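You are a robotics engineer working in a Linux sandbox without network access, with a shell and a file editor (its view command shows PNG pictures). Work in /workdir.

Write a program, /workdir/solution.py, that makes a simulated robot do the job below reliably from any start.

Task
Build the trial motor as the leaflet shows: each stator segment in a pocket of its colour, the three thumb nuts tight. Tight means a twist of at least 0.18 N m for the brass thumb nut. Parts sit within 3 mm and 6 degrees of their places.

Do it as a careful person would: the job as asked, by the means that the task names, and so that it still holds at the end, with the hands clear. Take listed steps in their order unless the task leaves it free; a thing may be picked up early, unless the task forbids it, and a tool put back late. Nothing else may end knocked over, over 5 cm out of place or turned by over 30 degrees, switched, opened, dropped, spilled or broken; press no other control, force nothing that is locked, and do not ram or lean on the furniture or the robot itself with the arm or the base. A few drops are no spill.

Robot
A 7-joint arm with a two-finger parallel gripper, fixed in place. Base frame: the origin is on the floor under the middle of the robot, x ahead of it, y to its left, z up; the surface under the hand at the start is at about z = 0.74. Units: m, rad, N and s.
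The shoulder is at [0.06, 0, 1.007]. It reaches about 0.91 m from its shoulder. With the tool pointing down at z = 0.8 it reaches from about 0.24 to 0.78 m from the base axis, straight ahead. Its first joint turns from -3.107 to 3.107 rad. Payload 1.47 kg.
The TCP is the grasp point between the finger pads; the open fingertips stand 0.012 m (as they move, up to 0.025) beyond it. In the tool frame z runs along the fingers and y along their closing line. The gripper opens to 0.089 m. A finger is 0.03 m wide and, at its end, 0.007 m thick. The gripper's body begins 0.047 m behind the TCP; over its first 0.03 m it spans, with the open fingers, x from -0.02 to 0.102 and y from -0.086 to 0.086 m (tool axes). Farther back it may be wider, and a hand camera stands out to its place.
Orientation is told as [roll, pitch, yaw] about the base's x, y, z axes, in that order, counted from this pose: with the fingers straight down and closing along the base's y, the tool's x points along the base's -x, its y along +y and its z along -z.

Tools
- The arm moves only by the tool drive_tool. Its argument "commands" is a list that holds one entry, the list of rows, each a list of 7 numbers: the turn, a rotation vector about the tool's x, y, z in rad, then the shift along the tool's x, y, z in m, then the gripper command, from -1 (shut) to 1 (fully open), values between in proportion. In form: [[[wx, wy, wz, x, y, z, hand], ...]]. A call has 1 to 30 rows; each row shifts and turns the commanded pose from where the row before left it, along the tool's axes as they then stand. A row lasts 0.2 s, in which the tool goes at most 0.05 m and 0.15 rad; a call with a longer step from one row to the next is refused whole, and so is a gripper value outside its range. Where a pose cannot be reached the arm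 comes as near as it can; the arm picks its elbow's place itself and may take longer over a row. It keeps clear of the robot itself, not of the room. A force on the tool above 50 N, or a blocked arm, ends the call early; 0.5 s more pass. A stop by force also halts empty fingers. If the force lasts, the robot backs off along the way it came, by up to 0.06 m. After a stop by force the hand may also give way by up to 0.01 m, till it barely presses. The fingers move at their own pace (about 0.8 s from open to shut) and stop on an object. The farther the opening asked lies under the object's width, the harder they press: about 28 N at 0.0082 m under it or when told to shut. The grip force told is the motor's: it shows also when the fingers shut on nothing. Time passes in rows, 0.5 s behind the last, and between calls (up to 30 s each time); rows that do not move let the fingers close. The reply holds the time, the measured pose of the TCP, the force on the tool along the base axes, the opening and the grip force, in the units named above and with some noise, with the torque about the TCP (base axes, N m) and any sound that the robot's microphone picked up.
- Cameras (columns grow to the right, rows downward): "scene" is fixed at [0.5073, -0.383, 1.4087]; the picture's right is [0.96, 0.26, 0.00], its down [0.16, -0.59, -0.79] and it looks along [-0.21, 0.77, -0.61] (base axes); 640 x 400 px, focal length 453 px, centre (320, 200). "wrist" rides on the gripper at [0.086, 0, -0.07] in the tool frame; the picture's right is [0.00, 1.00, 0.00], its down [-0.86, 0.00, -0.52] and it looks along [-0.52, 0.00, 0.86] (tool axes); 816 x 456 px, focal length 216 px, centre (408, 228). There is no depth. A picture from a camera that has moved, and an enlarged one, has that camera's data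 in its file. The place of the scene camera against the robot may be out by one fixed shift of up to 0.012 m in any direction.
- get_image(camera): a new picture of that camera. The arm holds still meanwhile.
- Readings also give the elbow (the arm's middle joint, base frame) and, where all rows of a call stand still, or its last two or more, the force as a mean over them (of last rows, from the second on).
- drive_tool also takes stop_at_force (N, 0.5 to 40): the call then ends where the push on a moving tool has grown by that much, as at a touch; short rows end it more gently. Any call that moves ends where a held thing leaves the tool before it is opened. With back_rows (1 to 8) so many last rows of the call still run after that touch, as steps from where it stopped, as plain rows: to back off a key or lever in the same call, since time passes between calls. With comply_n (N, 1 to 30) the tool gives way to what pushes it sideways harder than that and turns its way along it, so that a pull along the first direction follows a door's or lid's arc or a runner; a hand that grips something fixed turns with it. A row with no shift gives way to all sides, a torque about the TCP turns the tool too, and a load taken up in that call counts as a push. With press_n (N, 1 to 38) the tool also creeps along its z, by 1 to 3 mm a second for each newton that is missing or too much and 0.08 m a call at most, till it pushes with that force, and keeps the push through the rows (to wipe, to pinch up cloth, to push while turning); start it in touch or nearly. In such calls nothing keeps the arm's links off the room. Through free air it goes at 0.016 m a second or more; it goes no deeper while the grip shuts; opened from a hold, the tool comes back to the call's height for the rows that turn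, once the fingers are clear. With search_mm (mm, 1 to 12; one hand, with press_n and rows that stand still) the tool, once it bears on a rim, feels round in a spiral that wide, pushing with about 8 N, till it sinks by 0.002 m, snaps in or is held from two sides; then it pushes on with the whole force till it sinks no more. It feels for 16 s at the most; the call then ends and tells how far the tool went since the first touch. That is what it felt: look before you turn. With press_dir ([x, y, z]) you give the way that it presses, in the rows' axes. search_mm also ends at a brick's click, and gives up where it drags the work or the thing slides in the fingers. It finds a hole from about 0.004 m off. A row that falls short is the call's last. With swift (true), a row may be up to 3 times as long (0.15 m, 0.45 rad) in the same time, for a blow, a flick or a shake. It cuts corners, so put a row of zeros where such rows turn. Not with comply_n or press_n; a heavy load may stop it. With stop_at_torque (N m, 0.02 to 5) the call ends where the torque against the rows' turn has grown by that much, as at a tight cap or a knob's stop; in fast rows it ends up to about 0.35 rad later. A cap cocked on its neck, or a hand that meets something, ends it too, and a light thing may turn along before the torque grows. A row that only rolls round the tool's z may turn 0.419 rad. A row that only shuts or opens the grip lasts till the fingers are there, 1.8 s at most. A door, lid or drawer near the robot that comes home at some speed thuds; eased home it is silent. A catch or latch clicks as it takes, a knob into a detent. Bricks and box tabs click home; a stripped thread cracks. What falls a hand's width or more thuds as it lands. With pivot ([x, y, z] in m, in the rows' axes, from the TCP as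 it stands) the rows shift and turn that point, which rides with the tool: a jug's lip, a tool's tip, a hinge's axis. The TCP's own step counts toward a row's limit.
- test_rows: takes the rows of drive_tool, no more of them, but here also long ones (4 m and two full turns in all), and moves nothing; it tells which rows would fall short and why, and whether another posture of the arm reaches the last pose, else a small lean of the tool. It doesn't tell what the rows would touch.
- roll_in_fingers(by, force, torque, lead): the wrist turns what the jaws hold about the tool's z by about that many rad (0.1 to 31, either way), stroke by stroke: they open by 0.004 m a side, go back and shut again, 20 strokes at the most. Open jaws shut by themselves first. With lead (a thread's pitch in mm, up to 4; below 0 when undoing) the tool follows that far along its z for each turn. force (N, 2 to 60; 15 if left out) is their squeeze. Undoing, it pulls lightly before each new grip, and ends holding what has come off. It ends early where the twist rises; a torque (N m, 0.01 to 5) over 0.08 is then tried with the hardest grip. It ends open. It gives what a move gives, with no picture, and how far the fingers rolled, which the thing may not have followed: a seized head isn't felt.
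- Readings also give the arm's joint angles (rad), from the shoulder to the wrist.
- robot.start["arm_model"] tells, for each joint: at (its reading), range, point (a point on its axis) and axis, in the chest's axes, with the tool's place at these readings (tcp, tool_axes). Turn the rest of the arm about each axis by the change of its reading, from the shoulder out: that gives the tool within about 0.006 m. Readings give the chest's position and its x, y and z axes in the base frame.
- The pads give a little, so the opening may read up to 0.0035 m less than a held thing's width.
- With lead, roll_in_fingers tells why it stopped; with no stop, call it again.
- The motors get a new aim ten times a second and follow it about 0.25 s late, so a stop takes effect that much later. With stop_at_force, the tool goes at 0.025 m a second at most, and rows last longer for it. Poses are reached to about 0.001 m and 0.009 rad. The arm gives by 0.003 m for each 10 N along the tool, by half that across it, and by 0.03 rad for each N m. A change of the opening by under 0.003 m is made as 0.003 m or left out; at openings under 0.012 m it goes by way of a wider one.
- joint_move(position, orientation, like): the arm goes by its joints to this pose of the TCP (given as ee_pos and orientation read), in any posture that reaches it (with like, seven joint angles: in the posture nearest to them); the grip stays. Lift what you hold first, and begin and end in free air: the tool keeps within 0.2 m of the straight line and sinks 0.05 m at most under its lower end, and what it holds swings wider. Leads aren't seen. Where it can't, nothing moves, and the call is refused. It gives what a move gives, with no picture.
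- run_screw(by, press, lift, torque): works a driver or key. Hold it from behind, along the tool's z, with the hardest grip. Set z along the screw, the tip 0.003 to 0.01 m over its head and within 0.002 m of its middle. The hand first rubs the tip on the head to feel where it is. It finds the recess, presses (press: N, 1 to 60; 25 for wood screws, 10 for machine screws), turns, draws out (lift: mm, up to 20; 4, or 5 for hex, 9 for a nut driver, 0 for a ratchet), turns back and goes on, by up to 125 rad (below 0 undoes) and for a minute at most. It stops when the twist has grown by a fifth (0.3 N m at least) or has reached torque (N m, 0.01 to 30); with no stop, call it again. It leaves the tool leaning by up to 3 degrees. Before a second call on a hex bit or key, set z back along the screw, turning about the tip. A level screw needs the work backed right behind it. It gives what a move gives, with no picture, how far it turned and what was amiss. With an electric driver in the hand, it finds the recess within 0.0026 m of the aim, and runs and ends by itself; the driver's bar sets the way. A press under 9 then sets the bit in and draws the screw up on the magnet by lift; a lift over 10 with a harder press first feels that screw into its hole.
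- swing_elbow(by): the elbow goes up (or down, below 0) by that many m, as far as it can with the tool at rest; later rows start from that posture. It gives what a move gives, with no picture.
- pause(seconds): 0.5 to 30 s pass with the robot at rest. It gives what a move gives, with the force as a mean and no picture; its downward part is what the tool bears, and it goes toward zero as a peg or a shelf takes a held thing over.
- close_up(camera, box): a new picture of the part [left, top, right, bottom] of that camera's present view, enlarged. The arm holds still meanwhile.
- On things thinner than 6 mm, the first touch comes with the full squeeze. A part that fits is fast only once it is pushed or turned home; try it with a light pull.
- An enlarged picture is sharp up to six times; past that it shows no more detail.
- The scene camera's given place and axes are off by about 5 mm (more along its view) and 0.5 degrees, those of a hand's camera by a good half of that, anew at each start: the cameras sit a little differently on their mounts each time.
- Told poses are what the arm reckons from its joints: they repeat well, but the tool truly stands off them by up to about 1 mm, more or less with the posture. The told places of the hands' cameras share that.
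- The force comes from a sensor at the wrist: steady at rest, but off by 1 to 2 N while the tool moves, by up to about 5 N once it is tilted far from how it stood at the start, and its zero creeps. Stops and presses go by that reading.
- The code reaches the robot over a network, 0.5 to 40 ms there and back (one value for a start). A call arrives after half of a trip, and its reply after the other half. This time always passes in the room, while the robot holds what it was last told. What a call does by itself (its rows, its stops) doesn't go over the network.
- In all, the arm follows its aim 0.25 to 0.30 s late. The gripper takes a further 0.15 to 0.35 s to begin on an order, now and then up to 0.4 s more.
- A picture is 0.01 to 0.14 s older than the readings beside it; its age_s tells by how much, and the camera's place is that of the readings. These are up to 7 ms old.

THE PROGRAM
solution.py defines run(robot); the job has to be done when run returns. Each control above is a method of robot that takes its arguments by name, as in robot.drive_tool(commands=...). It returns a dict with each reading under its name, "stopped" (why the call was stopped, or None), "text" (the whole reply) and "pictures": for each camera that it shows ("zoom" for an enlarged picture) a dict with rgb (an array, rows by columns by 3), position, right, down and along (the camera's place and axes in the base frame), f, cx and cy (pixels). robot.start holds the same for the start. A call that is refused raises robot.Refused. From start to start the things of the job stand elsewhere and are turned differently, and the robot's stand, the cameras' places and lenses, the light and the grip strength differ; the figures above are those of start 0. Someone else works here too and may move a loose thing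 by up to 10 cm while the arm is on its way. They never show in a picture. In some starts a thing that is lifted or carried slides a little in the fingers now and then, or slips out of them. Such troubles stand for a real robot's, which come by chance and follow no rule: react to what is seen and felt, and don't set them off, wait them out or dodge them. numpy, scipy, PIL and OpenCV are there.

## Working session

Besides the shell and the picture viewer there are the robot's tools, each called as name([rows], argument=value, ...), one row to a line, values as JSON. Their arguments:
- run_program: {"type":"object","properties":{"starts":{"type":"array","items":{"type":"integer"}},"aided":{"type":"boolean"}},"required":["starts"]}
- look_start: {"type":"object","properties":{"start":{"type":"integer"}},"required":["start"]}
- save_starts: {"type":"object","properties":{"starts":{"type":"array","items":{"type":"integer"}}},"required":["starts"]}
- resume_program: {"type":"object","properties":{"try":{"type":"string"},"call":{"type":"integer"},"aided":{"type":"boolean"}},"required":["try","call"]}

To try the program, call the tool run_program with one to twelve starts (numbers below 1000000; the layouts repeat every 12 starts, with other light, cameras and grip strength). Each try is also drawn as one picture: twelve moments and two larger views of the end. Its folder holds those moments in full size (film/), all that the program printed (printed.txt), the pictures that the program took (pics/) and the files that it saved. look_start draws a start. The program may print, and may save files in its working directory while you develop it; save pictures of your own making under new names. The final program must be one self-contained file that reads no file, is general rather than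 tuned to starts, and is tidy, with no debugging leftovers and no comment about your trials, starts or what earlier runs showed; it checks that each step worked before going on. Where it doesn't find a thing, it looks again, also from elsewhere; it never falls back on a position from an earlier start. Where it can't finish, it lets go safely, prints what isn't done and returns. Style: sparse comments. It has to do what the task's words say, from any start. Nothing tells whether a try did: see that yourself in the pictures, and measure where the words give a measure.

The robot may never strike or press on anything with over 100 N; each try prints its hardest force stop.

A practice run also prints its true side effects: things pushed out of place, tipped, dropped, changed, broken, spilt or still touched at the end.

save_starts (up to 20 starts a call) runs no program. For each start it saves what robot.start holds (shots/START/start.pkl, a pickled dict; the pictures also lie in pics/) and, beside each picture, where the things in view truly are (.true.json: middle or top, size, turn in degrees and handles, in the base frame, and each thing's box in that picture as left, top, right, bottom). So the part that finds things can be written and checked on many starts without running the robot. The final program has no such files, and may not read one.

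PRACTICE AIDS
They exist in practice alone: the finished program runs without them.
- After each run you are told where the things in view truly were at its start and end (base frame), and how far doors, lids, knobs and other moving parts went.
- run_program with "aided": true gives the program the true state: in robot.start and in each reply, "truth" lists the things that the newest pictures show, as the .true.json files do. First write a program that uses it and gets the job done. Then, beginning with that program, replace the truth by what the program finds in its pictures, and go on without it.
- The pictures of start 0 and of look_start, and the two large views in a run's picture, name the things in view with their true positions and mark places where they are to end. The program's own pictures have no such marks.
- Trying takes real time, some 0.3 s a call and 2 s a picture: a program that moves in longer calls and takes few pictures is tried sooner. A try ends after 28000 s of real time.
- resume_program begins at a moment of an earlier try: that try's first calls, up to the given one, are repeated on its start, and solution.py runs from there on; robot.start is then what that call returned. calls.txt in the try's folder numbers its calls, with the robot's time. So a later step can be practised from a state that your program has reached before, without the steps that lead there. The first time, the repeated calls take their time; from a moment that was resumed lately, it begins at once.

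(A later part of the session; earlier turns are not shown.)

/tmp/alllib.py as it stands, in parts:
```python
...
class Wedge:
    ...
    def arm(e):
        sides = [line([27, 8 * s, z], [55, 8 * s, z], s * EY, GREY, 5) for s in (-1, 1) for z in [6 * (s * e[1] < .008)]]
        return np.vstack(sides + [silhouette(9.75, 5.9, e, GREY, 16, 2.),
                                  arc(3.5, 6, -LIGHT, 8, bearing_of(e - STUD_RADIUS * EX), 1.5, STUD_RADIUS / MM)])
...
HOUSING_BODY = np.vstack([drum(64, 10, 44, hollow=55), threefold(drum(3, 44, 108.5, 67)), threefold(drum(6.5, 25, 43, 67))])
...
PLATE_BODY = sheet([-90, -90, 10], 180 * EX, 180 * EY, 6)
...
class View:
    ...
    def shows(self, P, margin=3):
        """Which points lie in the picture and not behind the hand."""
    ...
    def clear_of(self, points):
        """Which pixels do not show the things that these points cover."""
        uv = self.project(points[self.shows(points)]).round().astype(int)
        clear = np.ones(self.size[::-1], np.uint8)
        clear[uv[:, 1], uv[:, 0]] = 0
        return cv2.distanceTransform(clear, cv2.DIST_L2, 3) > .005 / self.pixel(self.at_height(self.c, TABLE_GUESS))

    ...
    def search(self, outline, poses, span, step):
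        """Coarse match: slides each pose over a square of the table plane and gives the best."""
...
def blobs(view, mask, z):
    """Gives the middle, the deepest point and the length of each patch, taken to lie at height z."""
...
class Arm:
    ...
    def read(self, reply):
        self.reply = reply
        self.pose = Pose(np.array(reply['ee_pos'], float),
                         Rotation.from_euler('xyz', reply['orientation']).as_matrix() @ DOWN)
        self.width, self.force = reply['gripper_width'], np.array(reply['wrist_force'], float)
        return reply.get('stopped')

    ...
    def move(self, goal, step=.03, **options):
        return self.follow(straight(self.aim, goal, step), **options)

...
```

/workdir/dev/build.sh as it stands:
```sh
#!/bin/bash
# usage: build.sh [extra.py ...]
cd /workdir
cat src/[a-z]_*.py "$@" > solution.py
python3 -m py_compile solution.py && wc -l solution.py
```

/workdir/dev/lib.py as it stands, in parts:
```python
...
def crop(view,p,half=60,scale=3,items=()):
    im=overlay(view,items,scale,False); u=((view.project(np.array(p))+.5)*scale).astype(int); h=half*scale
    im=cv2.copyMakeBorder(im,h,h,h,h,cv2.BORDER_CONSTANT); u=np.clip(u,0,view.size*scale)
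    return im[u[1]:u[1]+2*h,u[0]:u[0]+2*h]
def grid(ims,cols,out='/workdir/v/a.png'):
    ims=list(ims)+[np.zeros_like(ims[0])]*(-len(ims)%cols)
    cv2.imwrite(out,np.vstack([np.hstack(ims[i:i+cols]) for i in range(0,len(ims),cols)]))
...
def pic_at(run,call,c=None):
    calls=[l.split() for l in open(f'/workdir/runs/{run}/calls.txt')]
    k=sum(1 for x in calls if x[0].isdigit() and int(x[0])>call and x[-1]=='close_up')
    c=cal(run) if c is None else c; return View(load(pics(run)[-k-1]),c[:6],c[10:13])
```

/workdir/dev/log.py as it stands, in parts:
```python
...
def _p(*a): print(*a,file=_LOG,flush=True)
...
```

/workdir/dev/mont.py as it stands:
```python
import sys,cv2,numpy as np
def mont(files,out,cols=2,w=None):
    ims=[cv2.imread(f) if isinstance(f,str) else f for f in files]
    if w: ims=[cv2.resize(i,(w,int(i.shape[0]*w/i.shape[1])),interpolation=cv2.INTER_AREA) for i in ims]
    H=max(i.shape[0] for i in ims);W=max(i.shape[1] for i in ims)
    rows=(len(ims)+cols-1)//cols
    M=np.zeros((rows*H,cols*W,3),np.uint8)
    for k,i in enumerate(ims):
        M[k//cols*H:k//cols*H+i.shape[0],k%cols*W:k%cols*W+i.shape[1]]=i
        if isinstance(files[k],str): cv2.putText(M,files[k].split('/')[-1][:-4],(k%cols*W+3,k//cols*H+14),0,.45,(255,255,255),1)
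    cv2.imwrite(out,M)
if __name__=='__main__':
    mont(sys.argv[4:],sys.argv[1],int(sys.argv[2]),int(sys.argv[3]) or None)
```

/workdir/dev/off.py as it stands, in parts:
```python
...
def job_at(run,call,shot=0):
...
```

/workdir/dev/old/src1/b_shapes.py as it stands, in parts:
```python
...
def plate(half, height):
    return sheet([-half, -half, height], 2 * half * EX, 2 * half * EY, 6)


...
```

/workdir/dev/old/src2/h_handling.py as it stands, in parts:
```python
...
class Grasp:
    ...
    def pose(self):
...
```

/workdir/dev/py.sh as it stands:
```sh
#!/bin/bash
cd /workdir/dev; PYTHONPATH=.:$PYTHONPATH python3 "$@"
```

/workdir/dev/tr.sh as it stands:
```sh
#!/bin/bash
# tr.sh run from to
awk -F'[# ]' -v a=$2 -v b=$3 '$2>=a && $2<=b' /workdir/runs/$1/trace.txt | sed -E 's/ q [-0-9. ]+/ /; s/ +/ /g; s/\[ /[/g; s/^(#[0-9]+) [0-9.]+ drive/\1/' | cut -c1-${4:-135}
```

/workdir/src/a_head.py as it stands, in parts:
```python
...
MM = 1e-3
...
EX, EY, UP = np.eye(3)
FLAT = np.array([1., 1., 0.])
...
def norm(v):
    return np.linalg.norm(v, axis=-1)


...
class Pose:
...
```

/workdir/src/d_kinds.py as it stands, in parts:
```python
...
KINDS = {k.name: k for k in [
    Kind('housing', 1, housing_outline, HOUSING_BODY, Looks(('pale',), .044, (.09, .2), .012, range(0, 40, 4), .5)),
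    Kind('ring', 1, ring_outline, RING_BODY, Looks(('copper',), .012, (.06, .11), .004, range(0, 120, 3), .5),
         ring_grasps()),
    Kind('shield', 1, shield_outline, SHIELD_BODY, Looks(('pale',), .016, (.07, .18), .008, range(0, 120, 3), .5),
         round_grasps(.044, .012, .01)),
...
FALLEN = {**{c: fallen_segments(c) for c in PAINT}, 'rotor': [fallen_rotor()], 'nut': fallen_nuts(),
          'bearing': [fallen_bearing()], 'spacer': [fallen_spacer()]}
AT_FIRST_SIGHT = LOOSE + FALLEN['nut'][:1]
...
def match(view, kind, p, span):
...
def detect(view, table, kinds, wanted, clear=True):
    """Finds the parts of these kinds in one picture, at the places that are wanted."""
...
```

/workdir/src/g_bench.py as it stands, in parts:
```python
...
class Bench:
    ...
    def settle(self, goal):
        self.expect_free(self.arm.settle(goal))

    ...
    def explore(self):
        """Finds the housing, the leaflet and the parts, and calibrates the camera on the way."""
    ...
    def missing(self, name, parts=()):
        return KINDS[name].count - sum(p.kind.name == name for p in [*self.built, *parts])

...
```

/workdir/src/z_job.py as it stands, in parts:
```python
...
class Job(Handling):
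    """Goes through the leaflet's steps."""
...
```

```bash
cd /workdir; sed -n '/---- bearing/,/---- red/p' runs/062_start1056/log.txt | head -24 | cut -c1-150; dev/tr.sh 062_start1056 70 92 125; echo; sed -n '/---- bearing/,/---- red/p' runs/062_start1049/log.txt | head -12 | cut -c1-150; dev/tr.sh 062_start1049 62 70 125
```

```text
#39 ---- bearing
#41 t99 notice red100(91,533) blu95(-51,567) yel58(125,452) bea96(20,504) | 20
#41 t99 approach bea96(20,504) lean 0.00 tw 1.4 cost 0.0 open 48 suits 1 rights () true-est [-0.5 -0.9  0. ] yaw 162.0 tilt 0
#46 t107 take w32.0 F[ 0.   0.1 -0.6] q[-0.1  0.1  1.3]
   !! #47 drive_tool stopped in row 5: the held thing left the tool; the commanded pose is now the measured one
#50 t112 notice red100(91,533) yel88(124,451) blu73(52,685) blu59(-52,567) bea/0/84(15,527) | 20
   fit area -117 start [327.9 469.5 887. ] tilt 90
#54 t119 find_stray none
#54 ---- bearing
#56 t125 notice bea100(236,367) | 20
#56 t125 approach bea100(236,367) lean 0.00 tw 0.3 cost 0.0 open 48 suits 1 rights () true-est [ 0.1 -0.9  0. ] yaw 118.0 tilt 0
#61 t132 take w30.9 F[ 0.1 -0.1 -0.6] q[-0.4  0.1  0.2]
#63 t135 measure_load  0.95>0.95 d[-0.4 -0.7  0.1] r[-0.  0.  0.] w30.9 true-est [-1.1 -0.9  0.5] yaw 75.0 tilt 0
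#65 t140 foot 22.2 F[0.1 0.1 0. ]
#75 t147 push left 0.2 w30.9
   !! #84 drive_tool stopped in row 1: the force on the tool passed its limit at 158 N (the readings are from after the stop); the 
#85 t160 push left 5.2 w0.0
#88 t164 press proud 0.2 bearing 44N
   joint_move #90 [ 1.1  0.1 -0.   1.7  0.   1.3  1.1]
#101 ---- red
#70 1 [308.2 449.3 797. ] [-0.3 -0.1 179.7] F [0.5 -0.1 8.7] T [0. -5. 0.] w30.9 g28 
#71 1 [308.2 449.3 797. ] [-0.3 -0.1 179.7] F [-0.5 -1.9 12.3] T [4. 1. 0.] w30.9 g28 
#72 1 [308.2 449.3 797. ] [-0.4 -0.1 179.7] F [-0.3 -0.6 13.5] T [-8. 0. -2.] w30.9 g28 
#73 1 [308.2 449.3 797. ] [-0.4 -0.1 179.7] F [-0.3 -0.8 13.5] T [-6. 0. -4.] w30.9 g28 
#74 1 [308.2 449.2 796.9] [-0.6 -0.1 179.7] F [-1.3 0.5 14.8] T [-3. -2. -7.] w30.9 g28 
#75 2 [308.1 449.2 797.1] [0. -0.2 179.8] F [-0.1 -0.3 1.2] T [4. -1. -2.] w30.9 g28 
#76 1 [308. 449.5 797. ] [-0.1 -0.2 179.8] F [-0.2 1.2 -0.3] T [5. -3. -3.] w40.1 g0 
#77 5 [307.1 449.3 867. ] [-0.1 -0.2 179.8] F [0. 0. -0.2] T [1. -1. -4.] w40.5 g0 
#78 1 [307.1 449.3 866.9] [-0.1 -0.2 179.8] F [0. 0. -0.1] T [1. -1. -4.] w0.0 g21 
#79 7 [308.6 449.1 829.3] [0. -0.2 179.8] F [0.1 0. 0. ] T [2. -2. -2.] w0.0 g21 
#80 2 [307.7 449.8 829.4] [0.1 0.3 179.8] F [0.1 0. -0.1] T [-1. 0. -3.] w0.0 g21 
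#81 13 [308.4 450.1 802.6] [0.1 0.2 179.8] F [0. -0.1 0.8] T [1. 0. -2.] w0.0 g20 stopped in row 13: the force on the tool ch
#82 1 [308.4 450. 802.5] [-0.1 0.2 179.8] F [-1. -1.5 7.3] T [-3. 9. 0.] w0.0 g22 
#83 1 [308.3 450. 802.5] [-0.2 0.2 179.8] F [-1. -3.1 14.2] T [-10. 14. 4.] w0.0 g22 
#84 1 [309.6 453.8 802.7] [-0.4 0.2 179.8] F [-0.3 -1. 1.7] T [-1. 2. -2.] w0.0 g21 stopped in row 1: the force on the tool p
#85 1 [307.5 450.7 802.7] [-0.2 0.2 179.8] F [-0.4 1. 1.9] T [3. 2. -5.] w0.0 g21 
#86 2 [307.8 449.8 807.4] [-0.1 0.3 179.8] F [0.3 0.1 -0.2] T [-1. 2. -3.] w0.0 g21 
#87 5 [308.1 450.2 802.7] [-0.1 0.2 179.8] F [0.1 0. 0.4] T [-1. 0. -4.] w0.0 g21 stopped in row 5: the force on the tool cha
#88 5 [308.5 449.4 863.2] [-0.2 0.3 179.8] F [0.1 0. -0.1] T [1. 0. -3.] w0.0 g21 
#89 10 [308. 450. 1029.1] [-0.1 0.3 179.9] F [0.1 0.1 -0.1] T [0. -1. -3.] w88.7 g0 
#90 168.3 joint 0 [308.5 449.7 1029.4] [-0.2 0. 179.8] F [0.3 -0.1 0.1] T [2. 0. -3.] w88.7 g0 
#91 9 [245.1 518.5 954. ] [0.2 11.3 172.4] F [-0.2 0.4 0. ] T [-5. -5. -4.] w88.7 g0 
#92 2 [247.4 518.6 954.2] [0.2 11.8 172.5] F [-0.3 0.3 0. ] T [-3. -7. -4.] w88.7 g0 

#41 ---- bearing
   joint_move #43 [ 0.9  0.1  0.   1.7 -0.   1.3  1.3]
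#45 t108 notice red84(293,508) bea90(254,398) | 20
#45 t108 approach bea90(254,398) lean 0.00 tw 1.3 cost 0.0 open 48 suits 1 rights () true-est [-1.3  0.2  0.4] yaw 95.0 tilt 0
#51 t116 take w30.8 F[-0.4  0.1 -1. ] q[ 0.1 -0.   1.3]
#53 t120 measure_load  0.95>0.95 d[-0.6 -0.1  0.3] r[ 0.   0.1 -0. ] w30.8 true-est [-1.1  0.6  1.2] yaw 104.0 tilt 0
#55 t124 foot 22.7 F[-0.3  0.2 -0.6]
#57 t126 push left -0.4 w30.8
   !! #66 drive_tool stopped in row 13: the force on the tool passed its limit at 58 N (the readings are from after the stop); the 
#77 t147 push left 5.1 w0.0
#80 t151 press proud 0.2 bearing 44N
#85 ---- red
#62 2 [449.7 448.2 829. ] [-0.3 0.1 180. ] F [-0.2 0.4 -0.4] T [-5. -2. 0.] w0.0 g20 
#63 2 [449.6 449.4 829.2] [0.4 -0.1 180. ] F [-0.2 0.6 -0.4] T [-9. -3. 0.] w0.0 g20 
#64 2 [449.9 448.5 829.4] [-0.3 0.1 179.5] F [-0.4 0.4 -0.3] T [-6. -5. 0.] w0.0 g20 
#65 2 [449.4 449.3 829.3] [0.2 0.3 180. ] F [-0.4 0.2 -0.5] T [-3. -6. 0.] w0.0 g21 
#66 13 [449.4 449.4 802.2] [0.2 0.3 -180. ] F [-0.4 -0.3 2.4] T [1. 1. 1.] w0.0 g20 stopped in row 13: the force on the tool 
#67 1 [449.2 449.3 802.2] [0.1 0.2 -179.9] F [-2. -1.1 6.6] T [-5. 13. 2.] w0.0 g22 
#68 1 [449.2 449.3 802.1] [0. 0.3 -180. ] F [-3.2 -2.8 12.6] T [-11. 18. 0.] w0.0 g21 
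#69 1 [449.2 449.2 802.1] [-0.2 0.3 -180. ] F [-4.1 -3.3 18. ] T [-14. 26. -1.] w0.0 g22 
#70 1 [449.1 449.1 802.1] [-0.5 0.4 -180. ] F [-3.2 -2.2 22.3] T [-14. 33. -1.] w0.0 g22 
```

```bash
cd /workdir; grep -h "passed its limit" runs/0[3-6]*/log.txt -H | sed -E 's/runs\/([^/]*)\/log.txt: +!! (#[0-9]+) ([a-z_]+) stopped in row ([0-9]+).*limit at ([0-9]+) N.*/\1 \2 \3 row \4 \5N/' | cut -c1-100
```

```text
042_start16 #203 drive_tool row 1 50N
045_start1006 #62 drive_tool row 1 50N
050_start1040 #181 drive_tool row 1 50N
055_start1050 #556 drive_tool row 1 50N
062_start1049 #66 drive_tool row 13 58N
062_start1056 #84 drive_tool row 1 158N
```

```bash
cd /workdir; show(){ n=$(grep -m1 " foot " runs/$1/log.txt | sed -E 's/#([0-9]+).*/\1/'); echo "== $1"; dev/tr.sh $1 $n $((n+$2)) 200 | sed -E 's/^(#[0-9]+) [0-9]+ \[([^]]*)\] \[[^]]*\] F \[([^]]*)\].* (w[0-9.]+) .*/\2|\3|\4/' | awk -F'|' '{split($1,a," "); split($2,f," "); printf "%.1f:%.0f(%.0f)%s ",a[3]-790,f[3],sqrt(f[1]^2+f[2]^2),($3=="w0.0"?"c":"")} END{print ""}'; }; for r in 050_start1038 050_start1035 048_start1032 047_start1024 046_start1015 050_start1036 062_start1056 045_start1006 062_start1049; do show $r 32; done; for x in "042_start16 198 204" "050_start1040 176 182" "045_start1006 57 63"; do dev/tr.sh $x 110; echo; done
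```

```text
== 050_start1038
12.0:0(0) 12.0:8(3) 11.9:13(3) 11.8:14(2) 11.3:14(3) 11.3:0(0) 11.3:-0(1) 81.7:-0(1) 81.7:-0(0)c 39.3:-0(0)c 18.2:0(0)c 18.0:6(1)c 16.5:10(2)c 16.3:14(1)c 15.9:20(2)c 14.5:24(3)c 14.2:29(4)c 12.4:31(2)c 12.4:37(4)c 12.4:43(6)c 12.6:1(1)c 17.7:-0(1)c 12.7:0(1)c 72.2:-0(0)c 163.5:-0(1) 164.6:0(1) 164.6:-0(1) 163.7:-1(0) 164.7:-0(1) 163.5:0(1) 164.6:-0(1) 
== 050_start1035
12.5:0(1) 12.4:7(2) 10.6:10(3) 5.5:5(2) 5.5:2(2) 5.4:-0(3) 75.4:0(0) 75.3:0(0)c 39.5:0(0)c 39.5:-0(0)c 12.5:0(0)c 12.5:8(2)c 12.5:13(1)c 12.4:20(3)c 12.4:27(5)c 12.4:33(4)c 12.4:39(4)c 12.3:44(5)c 12.5:2(1)c 16.6:0(0)c 12.3:0(0)c 72.7:0(0)c 164.8:0(0) 164.2:0(0) 164.0:0(0) 63.0:0(0) 26.3:0(0) 26.5:0(0) 27.4:0(0) 13.1:0(0) 
== 048_start1032
11.8:-1(1) 11.8:4(1) 10.3:10(3) 10.2:14(3) 10.2:-0(0) 10.1:-0(0) 80.8:-0(0) 80.8:-0(0)c 39.6:-0(0)c 16.1:0(0)c 16.1:6(2)c 16.0:14(4)c 14.6:16(2)c 14.5:22(3)c 12.3:25(3)c 12.3:32(5)c 12.3:37(5)c 12.3:44(6)c 12.2:0(0)c 17.5:-1(0)c 12.4:1(1)c 72.8:-0(0)c 163.9:-0(0) 163.8:-0(0) 163.6:-0(0) 164.5:-0(0) 164.5:-0(0) 64.2:-0(0) 27.7:-0(0) 26.4:-0(0) 
== 047_start1024
12.2:1(0) 12.2:8(4) 11.8:13(4) 11.1:14(4) 10.1:13(3) 7.6:11(1) 7.6:13(2) 7.6:15(3) 7.6:2(3) 7.6:0(1) 77.2:0(1) 77.2:0(1)c 38.8:0(1)c 16.2:1(0)c 16.1:6(2)c 15.1:10(1)c 13.5:12(2)c 13.3:18(0)c 13.0:25(1)c 12.5:30(1)c 12.4:35(2)c 12.4:40(1)c 12.4:43(2)c 12.5:1(1)c 17.4:0(1)c 12.4:1(1)c 72.3:0(1)c 163.4:1(1) 163.9:0(1) 163.9:0(1) 64.3:0(1) 
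== 046_start1015
12.7:0(0) 11.2:6(4) 6.2:3(0) 6.3:1(1) 6.3:0(0) 76.2:0(0) 76.1:0(0)c 38.0:0(0)c 11.6:1(0)c 11.5:8(2)c 11.5:14(3)c 11.5:20(4)c 11.5:26(6)c 11.5:31(4)c 11.5:38(6)c 11.5:43(6)c 11.5:42(3)c 11.5:45(5)c 11.6:2(0)c 16.7:0(1)c 11.5:1(0)c 71.6:0(1)c 163.3:0(0) 163.3:0(0) 163.5:0(0) 163.1:0(0) 163.0:0(1) 164.2:0(1) 163.2:1(0) 62.5:0(1) 239.0:1(1) 
== 050_start1036
11.0:6(2) 10.9:11(3) 8.9:10(0) 8.9:15(3) 8.8:-3(3) 10.1:0(0) 79.6:0(0) 79.5:-0(0)c 39.2:0(0)c 14.5:0(0)c 14.4:6(2)c 14.3:13(4)c 12.5:16(3)c 12.3:21(3)c 12.3:28(5)c 12.3:33(4)c 12.3:39(5)c 12.3:43(4)c 12.4:1(1)c 17.7:0(0)c 12.5:0(0)c 72.5:0(0)c 164.1:0(0) 165.1:0(0) 165.0:0(0) 64.4:0(0) 27.7:0(0) 12.3:0(0) 12.4:0(0) 27.8:-1(0) 
== 062_start1056
7.1:0(0) 7.1:2(1) 7.0:4(1) 7.0:6(1) 7.0:7(1) 7.0:9(1) 7.0:12(2) 7.0:14(1) 7.0:14(1) 6.9:15(1) 7.1:1(0) 7.0:-0(1) 77.0:-0(0) 76.9:-0(0)c 39.3:0(0)c 39.4:-0(0)c 12.6:1(0)c 12.5:7(2)c 12.5:14(3)c 12.7:2(1)c 12.7:2(1)c 17.4:-0(0)c 12.7:0(0)c 73.2:-0(0)c 239.1:-0(0) -790.0:0(0) 164.0:0(0) 164.2:0(0) 164.1:-0(0) 164.7:-0(0) 164.4:0(0) 164.3:-0(0) 
== 045_start1006
5.6:-1(1) 5.4:5(2) 5.3:10(2) 4.8:1(1) 4.6:2(3) 4.0:0(0) 74.0:-0(0) 74.1:-0(0)c 38.0:-1(0)c 39.1:-0(0)c 12.7:0(1)c 12.6:5(1)c 12.5:10(2)c 12.5:16(2)c 12.3:21(3)c 12.3:26(4)c 12.3:32(5)c 12.1:34(1)c 12.1:42(5)c 12.1:43(3)c 11.9:0(0)c 16.1:-0(0)c 12.1:0(0)c 72.5:-0(0)c 163.6:-0(1) 163.5:-0(0) 163.7:-0(0) 163.7:-1(0) 164.6:-0(0) 163.7:-0(0) 62.3:0(0) 
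== 062_start1049
7.5:-1(0) 6.4:2(1) 6.4:0(0) 6.4:-0(1) 76.3:-0(0) 76.4:-0(0)c 38.8:-0(0)c 39.0:-0(0)c 39.2:-0(1)c 39.4:-0(1)c 39.3:-0(0)c 12.2:2(0)c 12.2:7(2)c 12.1:13(4)c 12.1:18(5)c 12.1:22(4)c 12.1:28(5)c 12.1:32(4)c 12.2:38(5)c 12.2:42(6)c 12.2:42(4)c 12.3:43(3)c 12.2:-0(1)c 17.3:-0(0)c 12.3:0(1)c 72.5:-0(0)c 163.7:-0(0) 164.4:-0(0) 164.4:-0(0) 63.8:-0(0) 
#198 2 [465.3 361. 838. ] [-0.1 0. -180. ] F [-0.4 0.3 0.5] T [-6. -5. -1.] w61.7 g0 
#199 2 [466.2 359.5 838. ] [-0.1 0. 180. ] F [-0.5 0.3 0.6] T [-8. -7. -2.] w61.7 g0 
#200 2 [465.4 360.9 838.2] [0.4 -0.2 180. ] F [-0.2 0.1 0.3] T [-4. -2. -2.] w61.7 g0 
#201 2 [466. 360.2 838.1] [-0.1 0. 180. ] F [-0.3 0.2 0.4] T [-4. -3. 0.] w61.7 g0 
#202 10 [465.7 361.6 817.2] [-0.3 0. 179.9] F [0.1 2.1 1.7] T [4. -6. -6.] w62.0 g1 stopped in row 10: the for
#203 1 [463.7 363.5 829.9] [-0.4 -0.2 179.1] F [-1.6 -0.3 1.3] T [-9. -6. -4.] w31.7 g0 stopped in row 1: the 
#204 2 [467.2 361.3 836.3] [-0.5 0.3 -179.8] F [-0.4 0.2 0.3] T [-5. -5. -1.] w0.0 g20 

#177 14 [440.6 224.6 834.1] [-0.1 -0.3 90.1] F [0.2 0.2 0.2] T [-2. 4. 0.] w62.7 g0 
#178 2 [440.8 224.2 812. ] [-0.1 -0.3 90.1] F [0.2 0.1 0.1] T [0. 3. 0.] w62.7 g0 
#179 14 [441.5 224.3 795.6] [0. -0.3 90.1] F [-0.3 0. 1.1] T [-1. 8. 0.] w63.3 g1 stopped in row 10: the force
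#180 1 [441. 224.2 801.2] [-0.1 -0.3 90.1] F [0.1 0.1 0.2] T [0. 3. 0.] w62.7 g0 
#181 1 [443.1 225.7 805.4] [0.3 -0.1 90. ] F [0.2 0.1 0.1] T [-1. 4. 0.] w0.0 g21 stopped in row 1: the force 
#182 1 [443. 225.6 805.4] [0.3 -0.1 90. ] F [0.2 0.2 0.1] T [-2. 4. 0.] w62.7 g0 

#58 2 [449.8 448.8 825.8] [0. -0.4 179.8] F [-0.2 -0.3 -0.9] T [4. -3. 0.] w30.7 g28 
#59 13 [450. 449. 795.6] [0.1 -0.4 179.8] F [0.2 -0.5 -1.3] T [7. 3. 0.] w30.7 g28 
#60 1 [450.2 449.3 795.4] [0. -0.3 179.8] F [-0.4 -1.5 4.7] T [-7. 8. 2.] w30.7 g28 
#61 1 [450.2 449.3 795.3] [-0.1 -0.1 179.8] F [-0.7 -1.4 9.9] T [-9. 7. 0.] w30.7 g28 
#62 1 [451.8 447.6 794.8] [-0.8 0. 179.6] F [-0.6 -1.1 1. ] T [-4. 2. -2.] w31.4 g28 stopped in row 1: the for
#63 1 [451.4 449.2 794.6] [0. -0.5 179.9] F [2. -1.9 1.8] T [-3. -4. 1.] w31.4 g28 
```

```bash
cd /workdir; dev/tr.sh 062_start1056 62 69 120; cat > dev/x1.py <<'EOF'
def _b(s):
    s.robot.close_up(camera='wrist',box=[200,100,616,400])
    return ['%s t%s'%(np.array(t['centre'])*1e3,t['tilt']) for t in s.robot.truth if 'bearing' in t['name'] and norm((np.array(t['centre'])-s.housing.p)[:2])<.1]
def _build(s):
    s.explore(); arm=s.arm; arm.asked=0.
    top=arm.pose; goal=Pose(top.p*FLAT+.7968*UP,top.R)
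    for k,(dx,dy,step) in enumerate([(0,0,.0025),(0,0,.0025),(0,0,.0005),(1,0,.0025),(-1,0,.0025),(0,1,.0025),(0,-1,.0025),(0,0,.0005)]):
        d=np.array([dx,dy,0])*MM
        s.settle(goal+d+.012*UP)
        st=arm.move(goal+d,step,stop_at_force=8)
        z=arm.pose.p*1e3; f=arm.force
        st2=arm.move(arm.pose+.012*UP,.0025,stop_at_force=3)
        _p(k,dx,dy,step,'down',bool(st),z,f,'up',bool(st2),arm.pose.p[2]*1e3,arm.force)
        arm.move(goal+.012*UP,.0025,stop_at_force=35); _p('    w',arm.width,arm.pose.p*1e3,_b(s))
    raise SystemExit
Job.build=_build
EOF
echo "STATE=_json.loads('''$(grep "^54 " runs/062_start1056/states.txt | tail -1 | cut -d' ' -f2-)'''); FIRST=64" > /tmp/state.py; dev/build.sh dev/log.py /tmp/state.py dev/x1.py
```

```text
#62 14 [308.2 449.2 834.4] [0. -0.2 -179.8] F [0. 0.1 -0.6] T [-2. -2. -3.] w30.9 g28 
#64 2 [308.1 449.5 827. ] [-0.1 -0.2 179.7] F [0.1 -0.1 -0.7] T [1. -1. -3.] w30.9 g28 
#65 13 [308.2 449.4 797.1] [-0.1 -0.2 179.8] F [0.1 0.1 0. ] T [3. -2. -1.] w30.9 g28 
#66 1 [308.2 449.4 797.1] [-0.1 -0.2 179.8] F [-0.3 -0.6 2.4] T [4. -3. -1.] w30.9 g28 
#67 1 [308.2 449.3 797. ] [-0.3 -0.1 179.8] F [-0.3 0.5 3.7] T [7. -6. -1.] w30.9 g27 
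#68 1 [308.2 449.3 797. ] [-0.3 -0.1 179.8] F [-1. -0.5 5.7] T [4. -9. 1.] w30.9 g28 
#69 1 [308.2 449.3 797. ] [-0.3 -0.1 179.8] F [-0.4 0.8 6.7] T [-3. 1. 0.] w30.9 g28 
2117 solution.py
```

resume_program(try="062_start1056", call=64, aided=true)

```text
start 1056: the program ran to its end; ended at 186 s after 43 calls; force stops 0; side effects: tm bearing is still touched; picture: runs/063_start1056/film.png
truly, at the start (base frame, m): trial motor housing middle [0.308, 0.449, 0.794], turned -45.0 degrees; red stator segment middle [0.45, 0.518, 0.762], turned -33.0 degrees; yellow stator segment middle [0.125, 0.451, 0.762], turned -56.0 degrees; blue stator segment middle [0.125, 0.668, 0.762], turned -125.0 degrees; red stator segment middle [0.214, 0.609, 0.762], turned -87.0 degrees; yellow stator segment middle [0.214, 0.704, 0.762], turned -6.0 degrees; blue stator segment middle [-0.052, 0.567, 0.762], turned -65.0 degrees; red stator segment middle [0.091, 0.533, 0.762], turned 35.0 degrees; yellow stator segment middle [0.347, 0.639, 0.762], turned -59.0 degrees; blue stator segment middle [0.052, 0.685, 0.762], turned -120.0 degrees; motor bearing middle [0.02, 0.504, 0.748], turned 162.0 degrees; motor bearing middle [0.237, 0.367, 0.748], turned 118.0 degrees; magnet rotor middle [0.629, 0.214, 0.799], turned 55.0 degrees; terminal ring middle [0.337, 0.265, 0.749], turned 153.0 degrees; three-armed end shield middle [0.506, 0.388, 0.749], turned 25.0 degrees; white spacer middle [0.463, 0.162, 0.748], turned 165.0 degrees
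truly, at the end (base frame, m): trial motor housing middle [0.308, 0.449, 0.794], turned -45.0 degrees; red stator segment middle [0.45, 0.518, 0.762], turned -33.0 degrees; yellow stator segment middle [0.125, 0.451, 0.762], turned -56.0 degrees; blue stator segment middle [0.125, 0.668, 0.762], turned -125.0 degrees; red stator segment middle [0.214, 0.609, 0.762], turned -87.0 degrees; yellow stator segment middle [0.214, 0.704, 0.762], turned -6.0 degrees; blue stator segment middle [-0.052, 0.567, 0.762], turned -65.0 degrees; red stator segment middle [0.091, 0.533, 0.762], turned 35.0 degrees; yellow stator segment middle [0.347, 0.639, 0.762], turned -59.0 degrees; blue stator segment middle [0.052, 0.685, 0.762], turned -120.0 degrees; motor bearing middle [0.015, 0.526, 0.756], turned -170.0 degrees; motor bearing middle [0.307, 0.449, 0.783], turned 74.0 degrees; magnet rotor middle [0.629, 0.214, 0.799], turned 55.0 degrees; terminal ring middle [0.337, 0.265, 0.749], turned 153.0 degrees; three-armed end shield middle [0.506, 0.388, 0.749], turned 25.0 degrees; white spacer middle [0.463, 0.162, 0.748], turned 165.0 degrees
```

```bash
cd /workdir; d=$(ls -d runs/*_start1056 | tail -1); echo $d; cut -c1-170 $d/log.txt
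```

```text
runs/063_start1056
0 0 0 0.0025 down False [307.7 450.  797. ] [ 0.3  0.1 -0.5] up False 809.5 [ 0.   0.1 -0.8]
    w 0.0309 [307.8 450.6 809.4] ['[307. 450. 782.] t0']
1 0 0 0.0025 down False [308.3 450.1 796.8] [-0.4 -0.3  0.2] up False 808.6 [ 0.1  0.  -0.8]
    w 0.0309 [308.  449.5 808.4] ['[307. 450. 782.] t0']
2 0 0 0.0005 down False [308. 450. 797.] [ 0.  -0.2  1. ] up False 808.4 [ 0.1 -0.1 -0.6]
    w 0.0309 [307.7 449.8 808.1] ['[307. 450. 781.] t0']
3 1 0 0.0025 down False [309.1 449.9 796.8] [-0.7 -0.4  1.2] up False 809.1 [ 0.1  0.2 -0.6]
    w 0.0309 [308.2 449.8 808.6] ['[307. 450. 782.] t0']
4 -1 0 0.0025 down False [307.9 449.8 796.7] [0.3 0.  0.5] up False 808.4 [ 0.1 -0.2 -0.8]
    w 0.0309 [308.7 449.8 808.4] ['[308. 450. 782.] t0']
5 0 1 0.0025 down False [308.1 450.3 796.7] [-0.1 -0.2 -0.1] up False 808.8 [-0.1  0.1 -0.8]
    w 0.0309 [307.8 449.7 808.6] ['[307. 450. 782.] t0']
6 0 -1 0.0025 down False [308.7 448.5 797.1] [-0.1  0.  -0.7] up False 809.5 [ 0.1  0.  -0.7]
    w 0.0309 [308.  449.3 809.3] ['[307. 449. 783.] t0']
7 0 0 0.0005 down False [308.1 449.5 797.1] [ 0.1 -0.1 -0.6] up False 809.6 [ 0.1  0.1 -0.7]
    w 0.0309 [308.4 449.6 809.3] ['[307. 449. 783.] t0']
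cpu 0
```

```bash
cd /workdir; cat > /tmp/s.py <<'EOF'
import glob,re,collections
D=collections.defaultdict(list)
for f in sorted(glob.glob('/workdir/runs/*/log.txt')):
    t=open(f).read()
    if 'measure_housing' not in t: continue
    a=t.split('---- red')[0]
    m=re.findall(r' foot ([\d.]+)',a)
    if m: D[int(re.search(r'start(\d+)',f).group(1))].append(float(m[-1]))
print(' | '.join('%d: %s'%(k,' '.join('%.0f'%x for x in v)) for k,v in sorted(D.items()) if len(v)>1))
EOF
python3 /tmp/s.py; show(){ n=$(grep -E " foot 1(29|3)" runs/$1/log.txt | head -1| sed -E 's/#([0-9]+).*/\1/'); echo "== $1"; dev/tr.sh $1 $n $((n+$2)) 200 | sed -E 's/^(#[0-9]+) [0-9]+ \[([^]]*)\] \[[^]]*\] F \[([^]]*)\].* (w[0-9.]+) .*/\2|\3|\4/' | awk -F'|' '{split($1,a," "); split($2,f," "); printf "%.0f:%.0f ",a[3]-880,f[3]} END{print ""}'; }; for r in 051_start1050 062_start1049 050_start1042 051_start1045 050_start1038 050_start1035 062_start1051; do show $r 36; done
```

```text
0: 27 27 | 1: 39 22 27 | 3: 41 28 22 | 5: 26 26 | 6: 28 26 26 | 7: 39 28 | 8: 39 26 27 | 11: 27 27 22 | 16: 28 28 28 | 39: 28 28 | 1008: 39 27 | 1009: 28 26 28 | 1040: 28 26 | 1044: 27 28 28 | 1049: 26 23
== 051_start1050
27:-0 27:5 26:9 25:12 24:12 22:12 22:13 22:0 21:-0 92:-0 91:-0 45:-0 28:0 27:5 27:11 25:12 22:12 17:12 13:12 10:12 6:12 6:18 6:25 5:30 5:33 6:2 6:2 10:-0 6:1 66:-0 74:-0 74:-0 75:-0 74:-0 74:-0 
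== 062_start1049
27:0 27:4 25:8 25:12 25:13 24:13 23:14 23:-0 23:-0 94:-1 94:-0 44:-1 31:0 31:5 31:10 31:15 29:17 25:17 21:18 18:17 14:18 10:17 5:18 5:23 5:28 5:33 5:34 5:-0 10:-1 5:0 65:-0 65:-0 81:-1 81:-1 22:0 82:-0 82:-0 
== 050_start1042
25:0 25:5 25:10 23:11 23:14 23:15 23:0 23:0 93:-0 93:-0 45:0 33:-0 33:5 33:10 31:11 31:16 28:18 28:22 23:21 19:22 15:21 10:21 7:21 6:25 6:30 6:34 6:0 10:-0 6:0 66:-0 74:-0 75:-0 75:-0 74:-0 74:-0 74:-0 
== 051_start1045
23:-2 23:3 23:9 16:5 16:-4 18:0 87:0 87:0 43:0 26:1 26:6 26:11 24:14 20:14 16:14 12:14 9:14 5:15 5:22 5:28 5:34 5:35 5:1 10:0 5:1 65:0 74:0 74:0 -55:0 -92:0 -109:0 -108:0 -92:-0 16:-0 
== 050_start1038
28:-0 28:5 28:10 26:12 26:15 26:0 25:-0 95:-1 95:-0 44:0 33:0 33:5 32:10 32:17 31:19 31:24 26:23 23:23 18:24 15:24 11:24 6:24 6:28 6:34 5:34 6:0 11:-0 6:1 66:-0 74:-0 73:-0 74:-0 -54:-0 -91:0 
== 050_start1035
26:0 26:4 26:10 25:13 24:14 24:-0 24:0 95:0 95:-0 44:0 44:-0 31:1 31:6 31:12 31:17 29:20 29:26 26:26 22:26 19:27 15:27 11:27 7:27 5:32 5:34 5:3 10:0 6:1 66:0 74:0 75:0 74:-0 74:-0 -56:0 
== 062_start1051
25:0 25:5 25:8 23:13 23:13 22:13 21:13 20:13 20:-2 21:0 90:0 90:0 43:1 44:1 44:1 27:1 26:6 26:11 25:13 21:13 17:13 14:13 10:13 6:13 5:18 5:25 5:31 5:33 5:36 5:1 11:0 5:1 66:0 65:0 81:0 22:1 82:0 
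```

```bash
cd /workdir; cat > /tmp/s.py <<'EOF'
import glob,re,collections
out=[]
for f in sorted(glob.glob('/workdir/runs/*/log.txt')):
    t=open(f).read()
    h=re.search(r'H \[[^]]*\] ([-\d.]+) studs',t)
    if not h: continue
    a=t.split('---- red')[0]
    m=re.findall(r'measure_load.*yaw ([-\d.]+) tilt (\d+)\n.* foot ([\d.]+)',a)
    if m and float(m[-1][2])<30:
        H=-90 if float(re.search(r'H \[ *([\d.]+) +([\d.]+)',t).group(2))<200 else -45
        out.append(((float(m[-1][0])-H)%30,m[-1][1],m[-1][2]))
print(' | '.join('%.0f t%s %s'%o for o in sorted(out)))
EOF
python3 /tmp/s.py
```

```text
0 t0 22.2 | 0 t180 22.4 | 1 t0 22.0 | 2 t0 21.8 | 2 t0 22.0 | 3 t1 27.0 | 4 t0 25.8 | 4 t0 26.3 | 4 t0 26.7 | 6 t0 26.0 | 6 t0 27.8 | 7 t0 27.4 | 10 t0 26.6 | 10 t0 28.2 | 10 t1 27.0 | 11 t0 25.5 | 11 t0 26.8 | 13 t0 27.7 | 14 t0 28.0 | 14 t0 28.0 | 17 t1 27.7 | 19 t0 27.9 | 19 t0 28.3 | 21 t0 25.7 | 21 t0 27.5 | 22 t0 27.6 | 24 t0 27.7 | 25 t0 26.4 | 29 t0 21.9 | 29 t0 22.3 | 29 t0 22.4 | 29 t0 22.7
```

```bash
cd /workdir; cat dev/lib.py | head -60; cat dev/off.py | head -50; grep -n "close_up" runs/062_start1056/calls.txt | awk -F'[: ]' '$2>=445 && $2<=475{printf "%s ",$2}'; ls runs/062_start1056/pics | grep png | awk -F_ '{print $1}' | sort -n | tr '\n' ' ' | cut -c300-800
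```

```text
import glob, json, pickle, sys, time
SRC=''.join(open(f).read() for f in sorted(glob.glob('/workdir/src/[a-z]_*.py')))
open('/tmp/alllib.py','w').write(SRC)
exec(compile(SRC,'/tmp/alllib.py','exec'))
np.set_printoptions(suppress=True,precision=2,linewidth=170)
def load(f):
    d=json.load(open(f[:-4]+'.json')); d={k:(np.array(v) if isinstance(v,list) else v) for k,v in d.items()}
    d['rgb']=cv2.imread(f)[...,::-1].copy(); return d
def overlay(view,items,scale=1,label=True):
    im=cv2.resize(np.clip(view.img[...,2::-1],0,255).astype(np.uint8),None,fx=scale,fy=scale,interpolation=cv2.INTER_CUBIC)
    for it in items:
        outline,pose,text=(it.kind.outline,it.pose,'%s %.2f'%(it.kind.name,it.score)) if isinstance(it,Part) else it
        rows,P,uv,n=view.place(outline,pose)
        for u,s in zip((uv+.5)*scale-.5,view.shows(P)):
            if abs(u).max()<9999: cv2.circle(im,(int(round(u[0])),int(round(u[1]))),0 if scale<2 else 1,(255,255,0) if s else (255,0,255),-1)
        u=view.project(pose.p)*scale
        if label and abs(u).max()<9999: cv2.putText(im,text,(int(u[0])-20,int(u[1])+25),0,.42,(255,255,255),1)
    return im
from mont import mont
def truth(s): return json.load(open(f'/workdir/shots/{s%12}/pics/000_scene.true.json'))['things']
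CAL0=np.load('/workdir/dev/cal_0.npy')
def views_of(run,cal=CAL0): return {int(f.split('/')[-1][:3]):View(load(f),cal[:6],cal[10:13]) for f in sorted(glob.glob(f'/workdir/runs/{run}/pics/*zoom.png'))}
def circle(views,pose,c,r,z,mix=ANY,about=0,half=np.pi,side=None,reaches=(1.5,1,.6,.4),fix=None):
    x=np.array([c[0],c[1],z,r],float)
    for reach in reaches:
        def ol(eye,x=x):
            ab,hf=(about,half) if side is None else (bearing_of(side*(eye-np.r_[x[:2],0]*MM)),1.5)
            rows=arc(x[3],x[2],mix,60,ab,hf); rows[:,:2]+=x[:2]*MM; return rows
        E=[(v,e) for v in views for e in [v.edges(ol,pose,reach*MM)] if e and len(e[0])>3]
        D=[unit((e[0]-np.r_[x[:2],0]*MM)*FLAT) for v,e in E]
        def f(y): return np.concatenate([((e[1]-v.project(pose((d*y[3]+y[:3])*MM)))*e[2]).sum(1) for (v,e),d in zip(E,D)]+[(y-x)*(.05 if fix is None else np.array(fix)*100+.05)])
        s=least_squares(f,x,loss='cauchy',f_scale=.5); x=s.x
    return 'r_c %.2f ang %.2f z %.2f r %.2f  inl %d/%d'%(norm(x[:2]),np.degrees(bearing_of(x)),x[2],x[3],(abs(s.fun)<.8).sum(),60*len(views))
import re
def cal(run):
    return np.array(json.loads(re.search(r'CAL=(\[.*\])',open(f'/workdir/runs/{run}/log.txt').read()).group(1)))
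def sweep_views(run,n=8,first=0):
    c=cal(run); fs=sorted(glob.glob(f'/workdir/runs/{run}/pics/*zoom.png'),key=lambda f:int(f.split('/')[-1].split('_')[0]))[first:first+n]
    return [View(load(f),c[:6],c[10:13]) for f in fs]
def crop(view,p,half=60,scale=3,items=()):
    im=overlay(view,items,scale,False); u=((view.project(np.array(p))+.5)*scale).astype(int); h=half*scale
    im=cv2.copyMakeBorder(im,h,h,h,h,cv2.BORDER_CONSTANT); u=np.clip(u,0,view.size*scale)
    return im[u[1]:u[1]+2*h,u[0]:u[0]+2*h]
def grid(ims,cols,out='/workdir/v/a.png'):
    ims=list(ims)+[np.zeros_like(ims[0])]*(-len(ims)%cols)
    cv2.imwrite(out,np.vstack([np.hstack(ims[i:i+cols]) for i in range(0,len(ims),cols)]))
def pics(run): return sorted(glob.glob(f'/workdir/runs/{run}/pics/*zoom.png'),key=lambda f:int(f.split('/')[-1].split('_')[0]))
def pic_at(run,call,c=None):
    calls=[l.split() for l in open(f'/workdir/runs/{run}/calls.txt')]
    k=sum(1 for x in calls if x[0].isdigit() and int(x[0])>call and x[-1]=='close_up')
    c=cal(run) if c is None else c; return View(load(pics(run)[-k-1]),c[:6],c[10:13])
from lib import *
def U(v): return None if v is None else Pose(np.array(v[:3]),rot(v[3:]))
class R0:
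    Refused=KeyError
def job_at(run,call,shot=0):
    r=R0(); r.start=pickle.load(open(f'/workdir/shots/{shot}/start.pkl','rb')); s=Job(r)
    d=[json.loads(l.split(' ',1)[1]) for l in open(f'/workdir/runs/{run}/states.txt') if l.startswith(f'{call} ')][-1]
    L=lambda ps:[Part(KINDS[n] if i<0 else FALLEN[n][i],U(v)) for n,i,v in ps]
    s.mount,s.gain,s.table=np.array(d['mount']),np.array(d['gain']),d['table']; s.housing,s.plate,s.studs,s.leaflet=map(U,d['poses'])
    s.pockets=[U(x) for x in d['pockets']]; s.colours=d['colours']; s.loose,s.stands,s.built=L(d['loose']),L(d['stands']),L(d['built'])
    s.known_top=[np.array(x) for x in d['top']]; s.may_lie=set(d['lie'])
    return s
448 451 453 455 457 461 463 465 467 471 473 475  366 374 379 381 383 385 393 398 400 402 404 412 418 420 423 425 435 437 439 442 448 453 457 460 462 470 477 480 482 485 495 498 500 502 504 508 510 512 514 519 521 523 525 527 530 533 535 537 539 542 544 546 548 551 553 555 558 560 562 564 567 570 572 575 577 580 582 584 586 588 590 592 597 599 602 604 607 611 613 615 617 619 624 626 628 632 637 639 641 643 646 648 650 652 656 660 664 666 668 670 672 674 676 678 681 683 686 691 693 695 697 701 703 705 707 711 714 717 720 
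```

```bash
cd /workdir; sed -n '/^class Part/,$p' src/d_kinds.py; sed -n '/def clear_of/,/def /p' src/c_view.py
```

```text
class Part:
    kind: Kind
    pose: Pose
    score: float = 1.
    slant: float = 0.

    @property
    def rank(self):
        return KINDS[self.kind.name].radius

    @property
    def points(self):
        return self.pose(self.kind.body)


def stray_part(name, pose):
    """A part that lies anyhow, with grasps across it where it is narrow and its sides are steep."""
    kind = KINDS[name]
    points = pose(kind.body)
    if name in ('ring', 'shield'):
        level = upright(pose([0, 0, kind.looks.face]) - kind.looks.face * UP, pose.yaw)
        grasps = [replace(g, suits=False) for g in kind.grasps]
    else:
        level, grasps = upright(points.min(0) + np.ptp(points, axis=0) * FLAT / 2), []
        body = points - level.p
        for depth in np.array([.007, .011, .016, .024]).clip(0, .8 * np.ptp(body[:, 2])):
            tips, costs = body[:, 2].max() - depth, {}
            for degrees in range(0, 180, 10):
                across = body @ heading(np.radians(degrees + 90))
                held, lower = body[:, 2] > tips, body[:, 2] > tips - .005
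                sides = [body[held & (abs(across - e) < 1.5 * MM)] - e * heading(np.radians(degrees + 90))
                         for e in (across[held].min(), across[held].max())]
                if np.ptp(across[held]) < .062:
                    flare = np.ptp(across[lower]) - np.ptp(across[held])
                    costs[degrees] = 300 * cdist(*sides).min() + 1000 * flare + .03 / depth
            grasps += block_grasps(body, costs, tips, tips)
    grasps = [replace(g, doubt=.01) for g in grasps]
    return Part(Kind(name, 1, None, level.inv()(points), kind.looks, grasps, ORIGIN), level)


def match(view, kind, p, span):
    poses = [upright(p, a) for a in np.radians(kind.looks.turns)]
    rough, pose = view.search(kind.outline, poses, span, max(1.5 * MM, span / 8))
    if rough < .2:
        return Part(kind, pose, 0.)
    score, pose = refine([view], kind.outline, pose, ON_TABLE)
    if kind.looks.blurred:
        score = view.stands_out(kind.outline, pose)
    elif kind.rest and 'pale' in kind.looks.masks:
        score *= view.shows(pose(kind.body)).mean() > .8 and view.sharpness(kind.outline, pose) > .45
    if kind.looks.token is not None:
        score *= 1.5 * (refine([view], lambda eye: kind.looks.token, pose, np.full(6, .0005), (.9, .7))[0] > .42)
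    return Part(kind, pose, score, norm(unit(pose.p - view.eye)[:2]))


def detect(view, table, kinds, wanted, clear=True):
    """Finds the parts of these kinds in one picture, at the places that are wanted."""
    found = []
    for kind in kinds:
        looks, tried = kind.looks, []
        for mask in looks.masks:
            for middle, deepest, length in blobs(view, view.masks[mask] & clear, table + looks.face):
                p = (deepest if kind.name in ('housing', 'shield') else middle) * FLAT + table * UP
                fits = looks.lengths[0] < length < looks.lengths[1]
                if fits and wanted(p) and all(norm(p - t) > looks.span / 2 for t in tried):
                    tried.append(p)
                    found.append(match(view, kind, p, looks.span))
    return [f for f in found if f.score > f.kind.looks.good]


    def clear_of(self, points):
        """Which pixels do not show the things that these points cover."""
        uv = self.project(points[self.shows(points)]).round().astype(int)
        clear = np.ones(self.size[::-1], np.uint8)
        clear[uv[:, 1], uv[:, 0]] = 0
        return cv2.distanceTransform(clear, cv2.DIST_L2, 3) > .005 / self.pixel(self.at_height(self.c, TABLE_GUESS))

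    def place(self, outline, pose):
```

```bash
cd /workdir; cat > dev/t1.py <<'EOF'
from off import *
run='062_start1056'; s=job_at(run,455); s.may_lie|={'spacer'}
P=np.array([.453,.322,.747]); ims=[]
for c in (448,451,463,465,467,471):
    v=pic_at(run,c)
    if not v.shows(P[None])[0]: continue
    ims.append(crop(v,P,60,3))
    m=cv2.cvtColor((v.masks['pale']*255).astype(np.uint8),cv2.COLOR_GRAY2BGR)
    found=detect(v,s.table,[k for k in AT_FIRST_SIGHT if s.missing(k.name)],s.may_stand)
    sure=[p for p in found if p.score>.78]+s.stands
    clear=v.clear_of(np.vstack([s.studs(HOUSING_BODY), s.plate(PLATE_BODY)] + [p.points for p in sure]))
    print(c,[(p.kind.name,round(p.score,2)) for p in found if norm(p.pose.p-P)<.12])
    for k in [KINDS['spacer'],*FALLEN['spacer']]:
        print('  ',k.looks.masks,k.looks.lengths,[(mk,(mid*1e3).round(),round(l*1e3)) for mk in k.looks.masks for mid,dp,l in blobs(v,v.masks[mk]&clear,s.table+k.looks.face) if norm((mid-P)[:2])<.04], round(match(v,k,P*FLAT+s.table*UP,k.looks.span).score,2))
grid(ims[:6],3)
EOF
dev/py.sh t1.py; grep -n "def blobs" -A16 src/*.py | cut -d- -f3-; grep -n "'spacer'" src/d_kinds.py
```

```text
448 [('shield', np.float64(0.88))]
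   ('pale',) (0.011, 0.04) [('pale', array([454., 322., 752.]), 21)] 0.5
   ('pale',) (0.014, 0.04) [('pale', array([454., 323., 748.]), 22)] 0.87
451 [('shield', np.float64(0.93))]
   ('pale',) (0.011, 0.04) [('pale', array([454., 322., 752.]), 21)] 0.39
   ('pale',) (0.014, 0.04) [('pale', array([454., 323., 748.]), 21)] 0.86
465 [('shield', np.float64(0.85))]
   ('pale',) (0.011, 0.04) [('pale', array([454., 322., 752.]), 21)] 0.5
   ('pale',) (0.014, 0.04) [('pale', array([454., 323., 748.]), 21)] 0.87
467 [('shield', np.float64(0.8))]
   ('pale',) (0.011, 0.04) [('pale', array([455., 320., 752.]), 24)] 0.42
   ('pale',) (0.014, 0.04) [('pale', array([455., 323., 748.]), 25)] 0.86
src/c_view.py:171:def blobs(view, mask, z):
    """Gives the middle, the deepest point and the length of each patch, taken to lie at height z."""
    out = []
    for contour in cv2.findContours(mask.astype(np.uint8), cv2.RETR_LIST, cv2.CHAIN_APPROX_NONE)[0]:
        if len(contour) < 10 or cv2.contourArea(contour, True) > -12:
            continue
        P = view.at_height(contour[:, 0], z)
        (x, y), r = cv2.minEnclosingCircle(P[:, :2].astype(np.float32) * 1000)
        corner = contour[:, 0].min(0) - 1
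        filled = np.zeros((np.ptp(contour[:, 0], axis=0) + 3)[::-1], np.uint8)
        cv2.drawContours(filled, [contour - corner], 0, 1, -1)
        deepest = cv2.minMaxLoc(cv2.distanceTransform(filled, cv2.DIST_L2, 5))[3] + corner
        out.append((np.array([x * MM, y * MM, z]), view.at_height(deepest, z), 2 * r * MM))
    return out


def novelty(before, now, z, wanted):
138:    Kind('spacer', 3, spacer_outline, drum(7.5, 0, 16), Looks(('pale',), .012, (.011, .04), .006),
197:    return fallen('spacer', EX, turned_outline([(7.5, 0, 16)], 3.6, LIGHT, 1.3), looks, grasps, SQUARE_OR_ASKEW)
201:          'bearing': [fallen_bearing()], 'spacer': [fallen_spacer()]}
```

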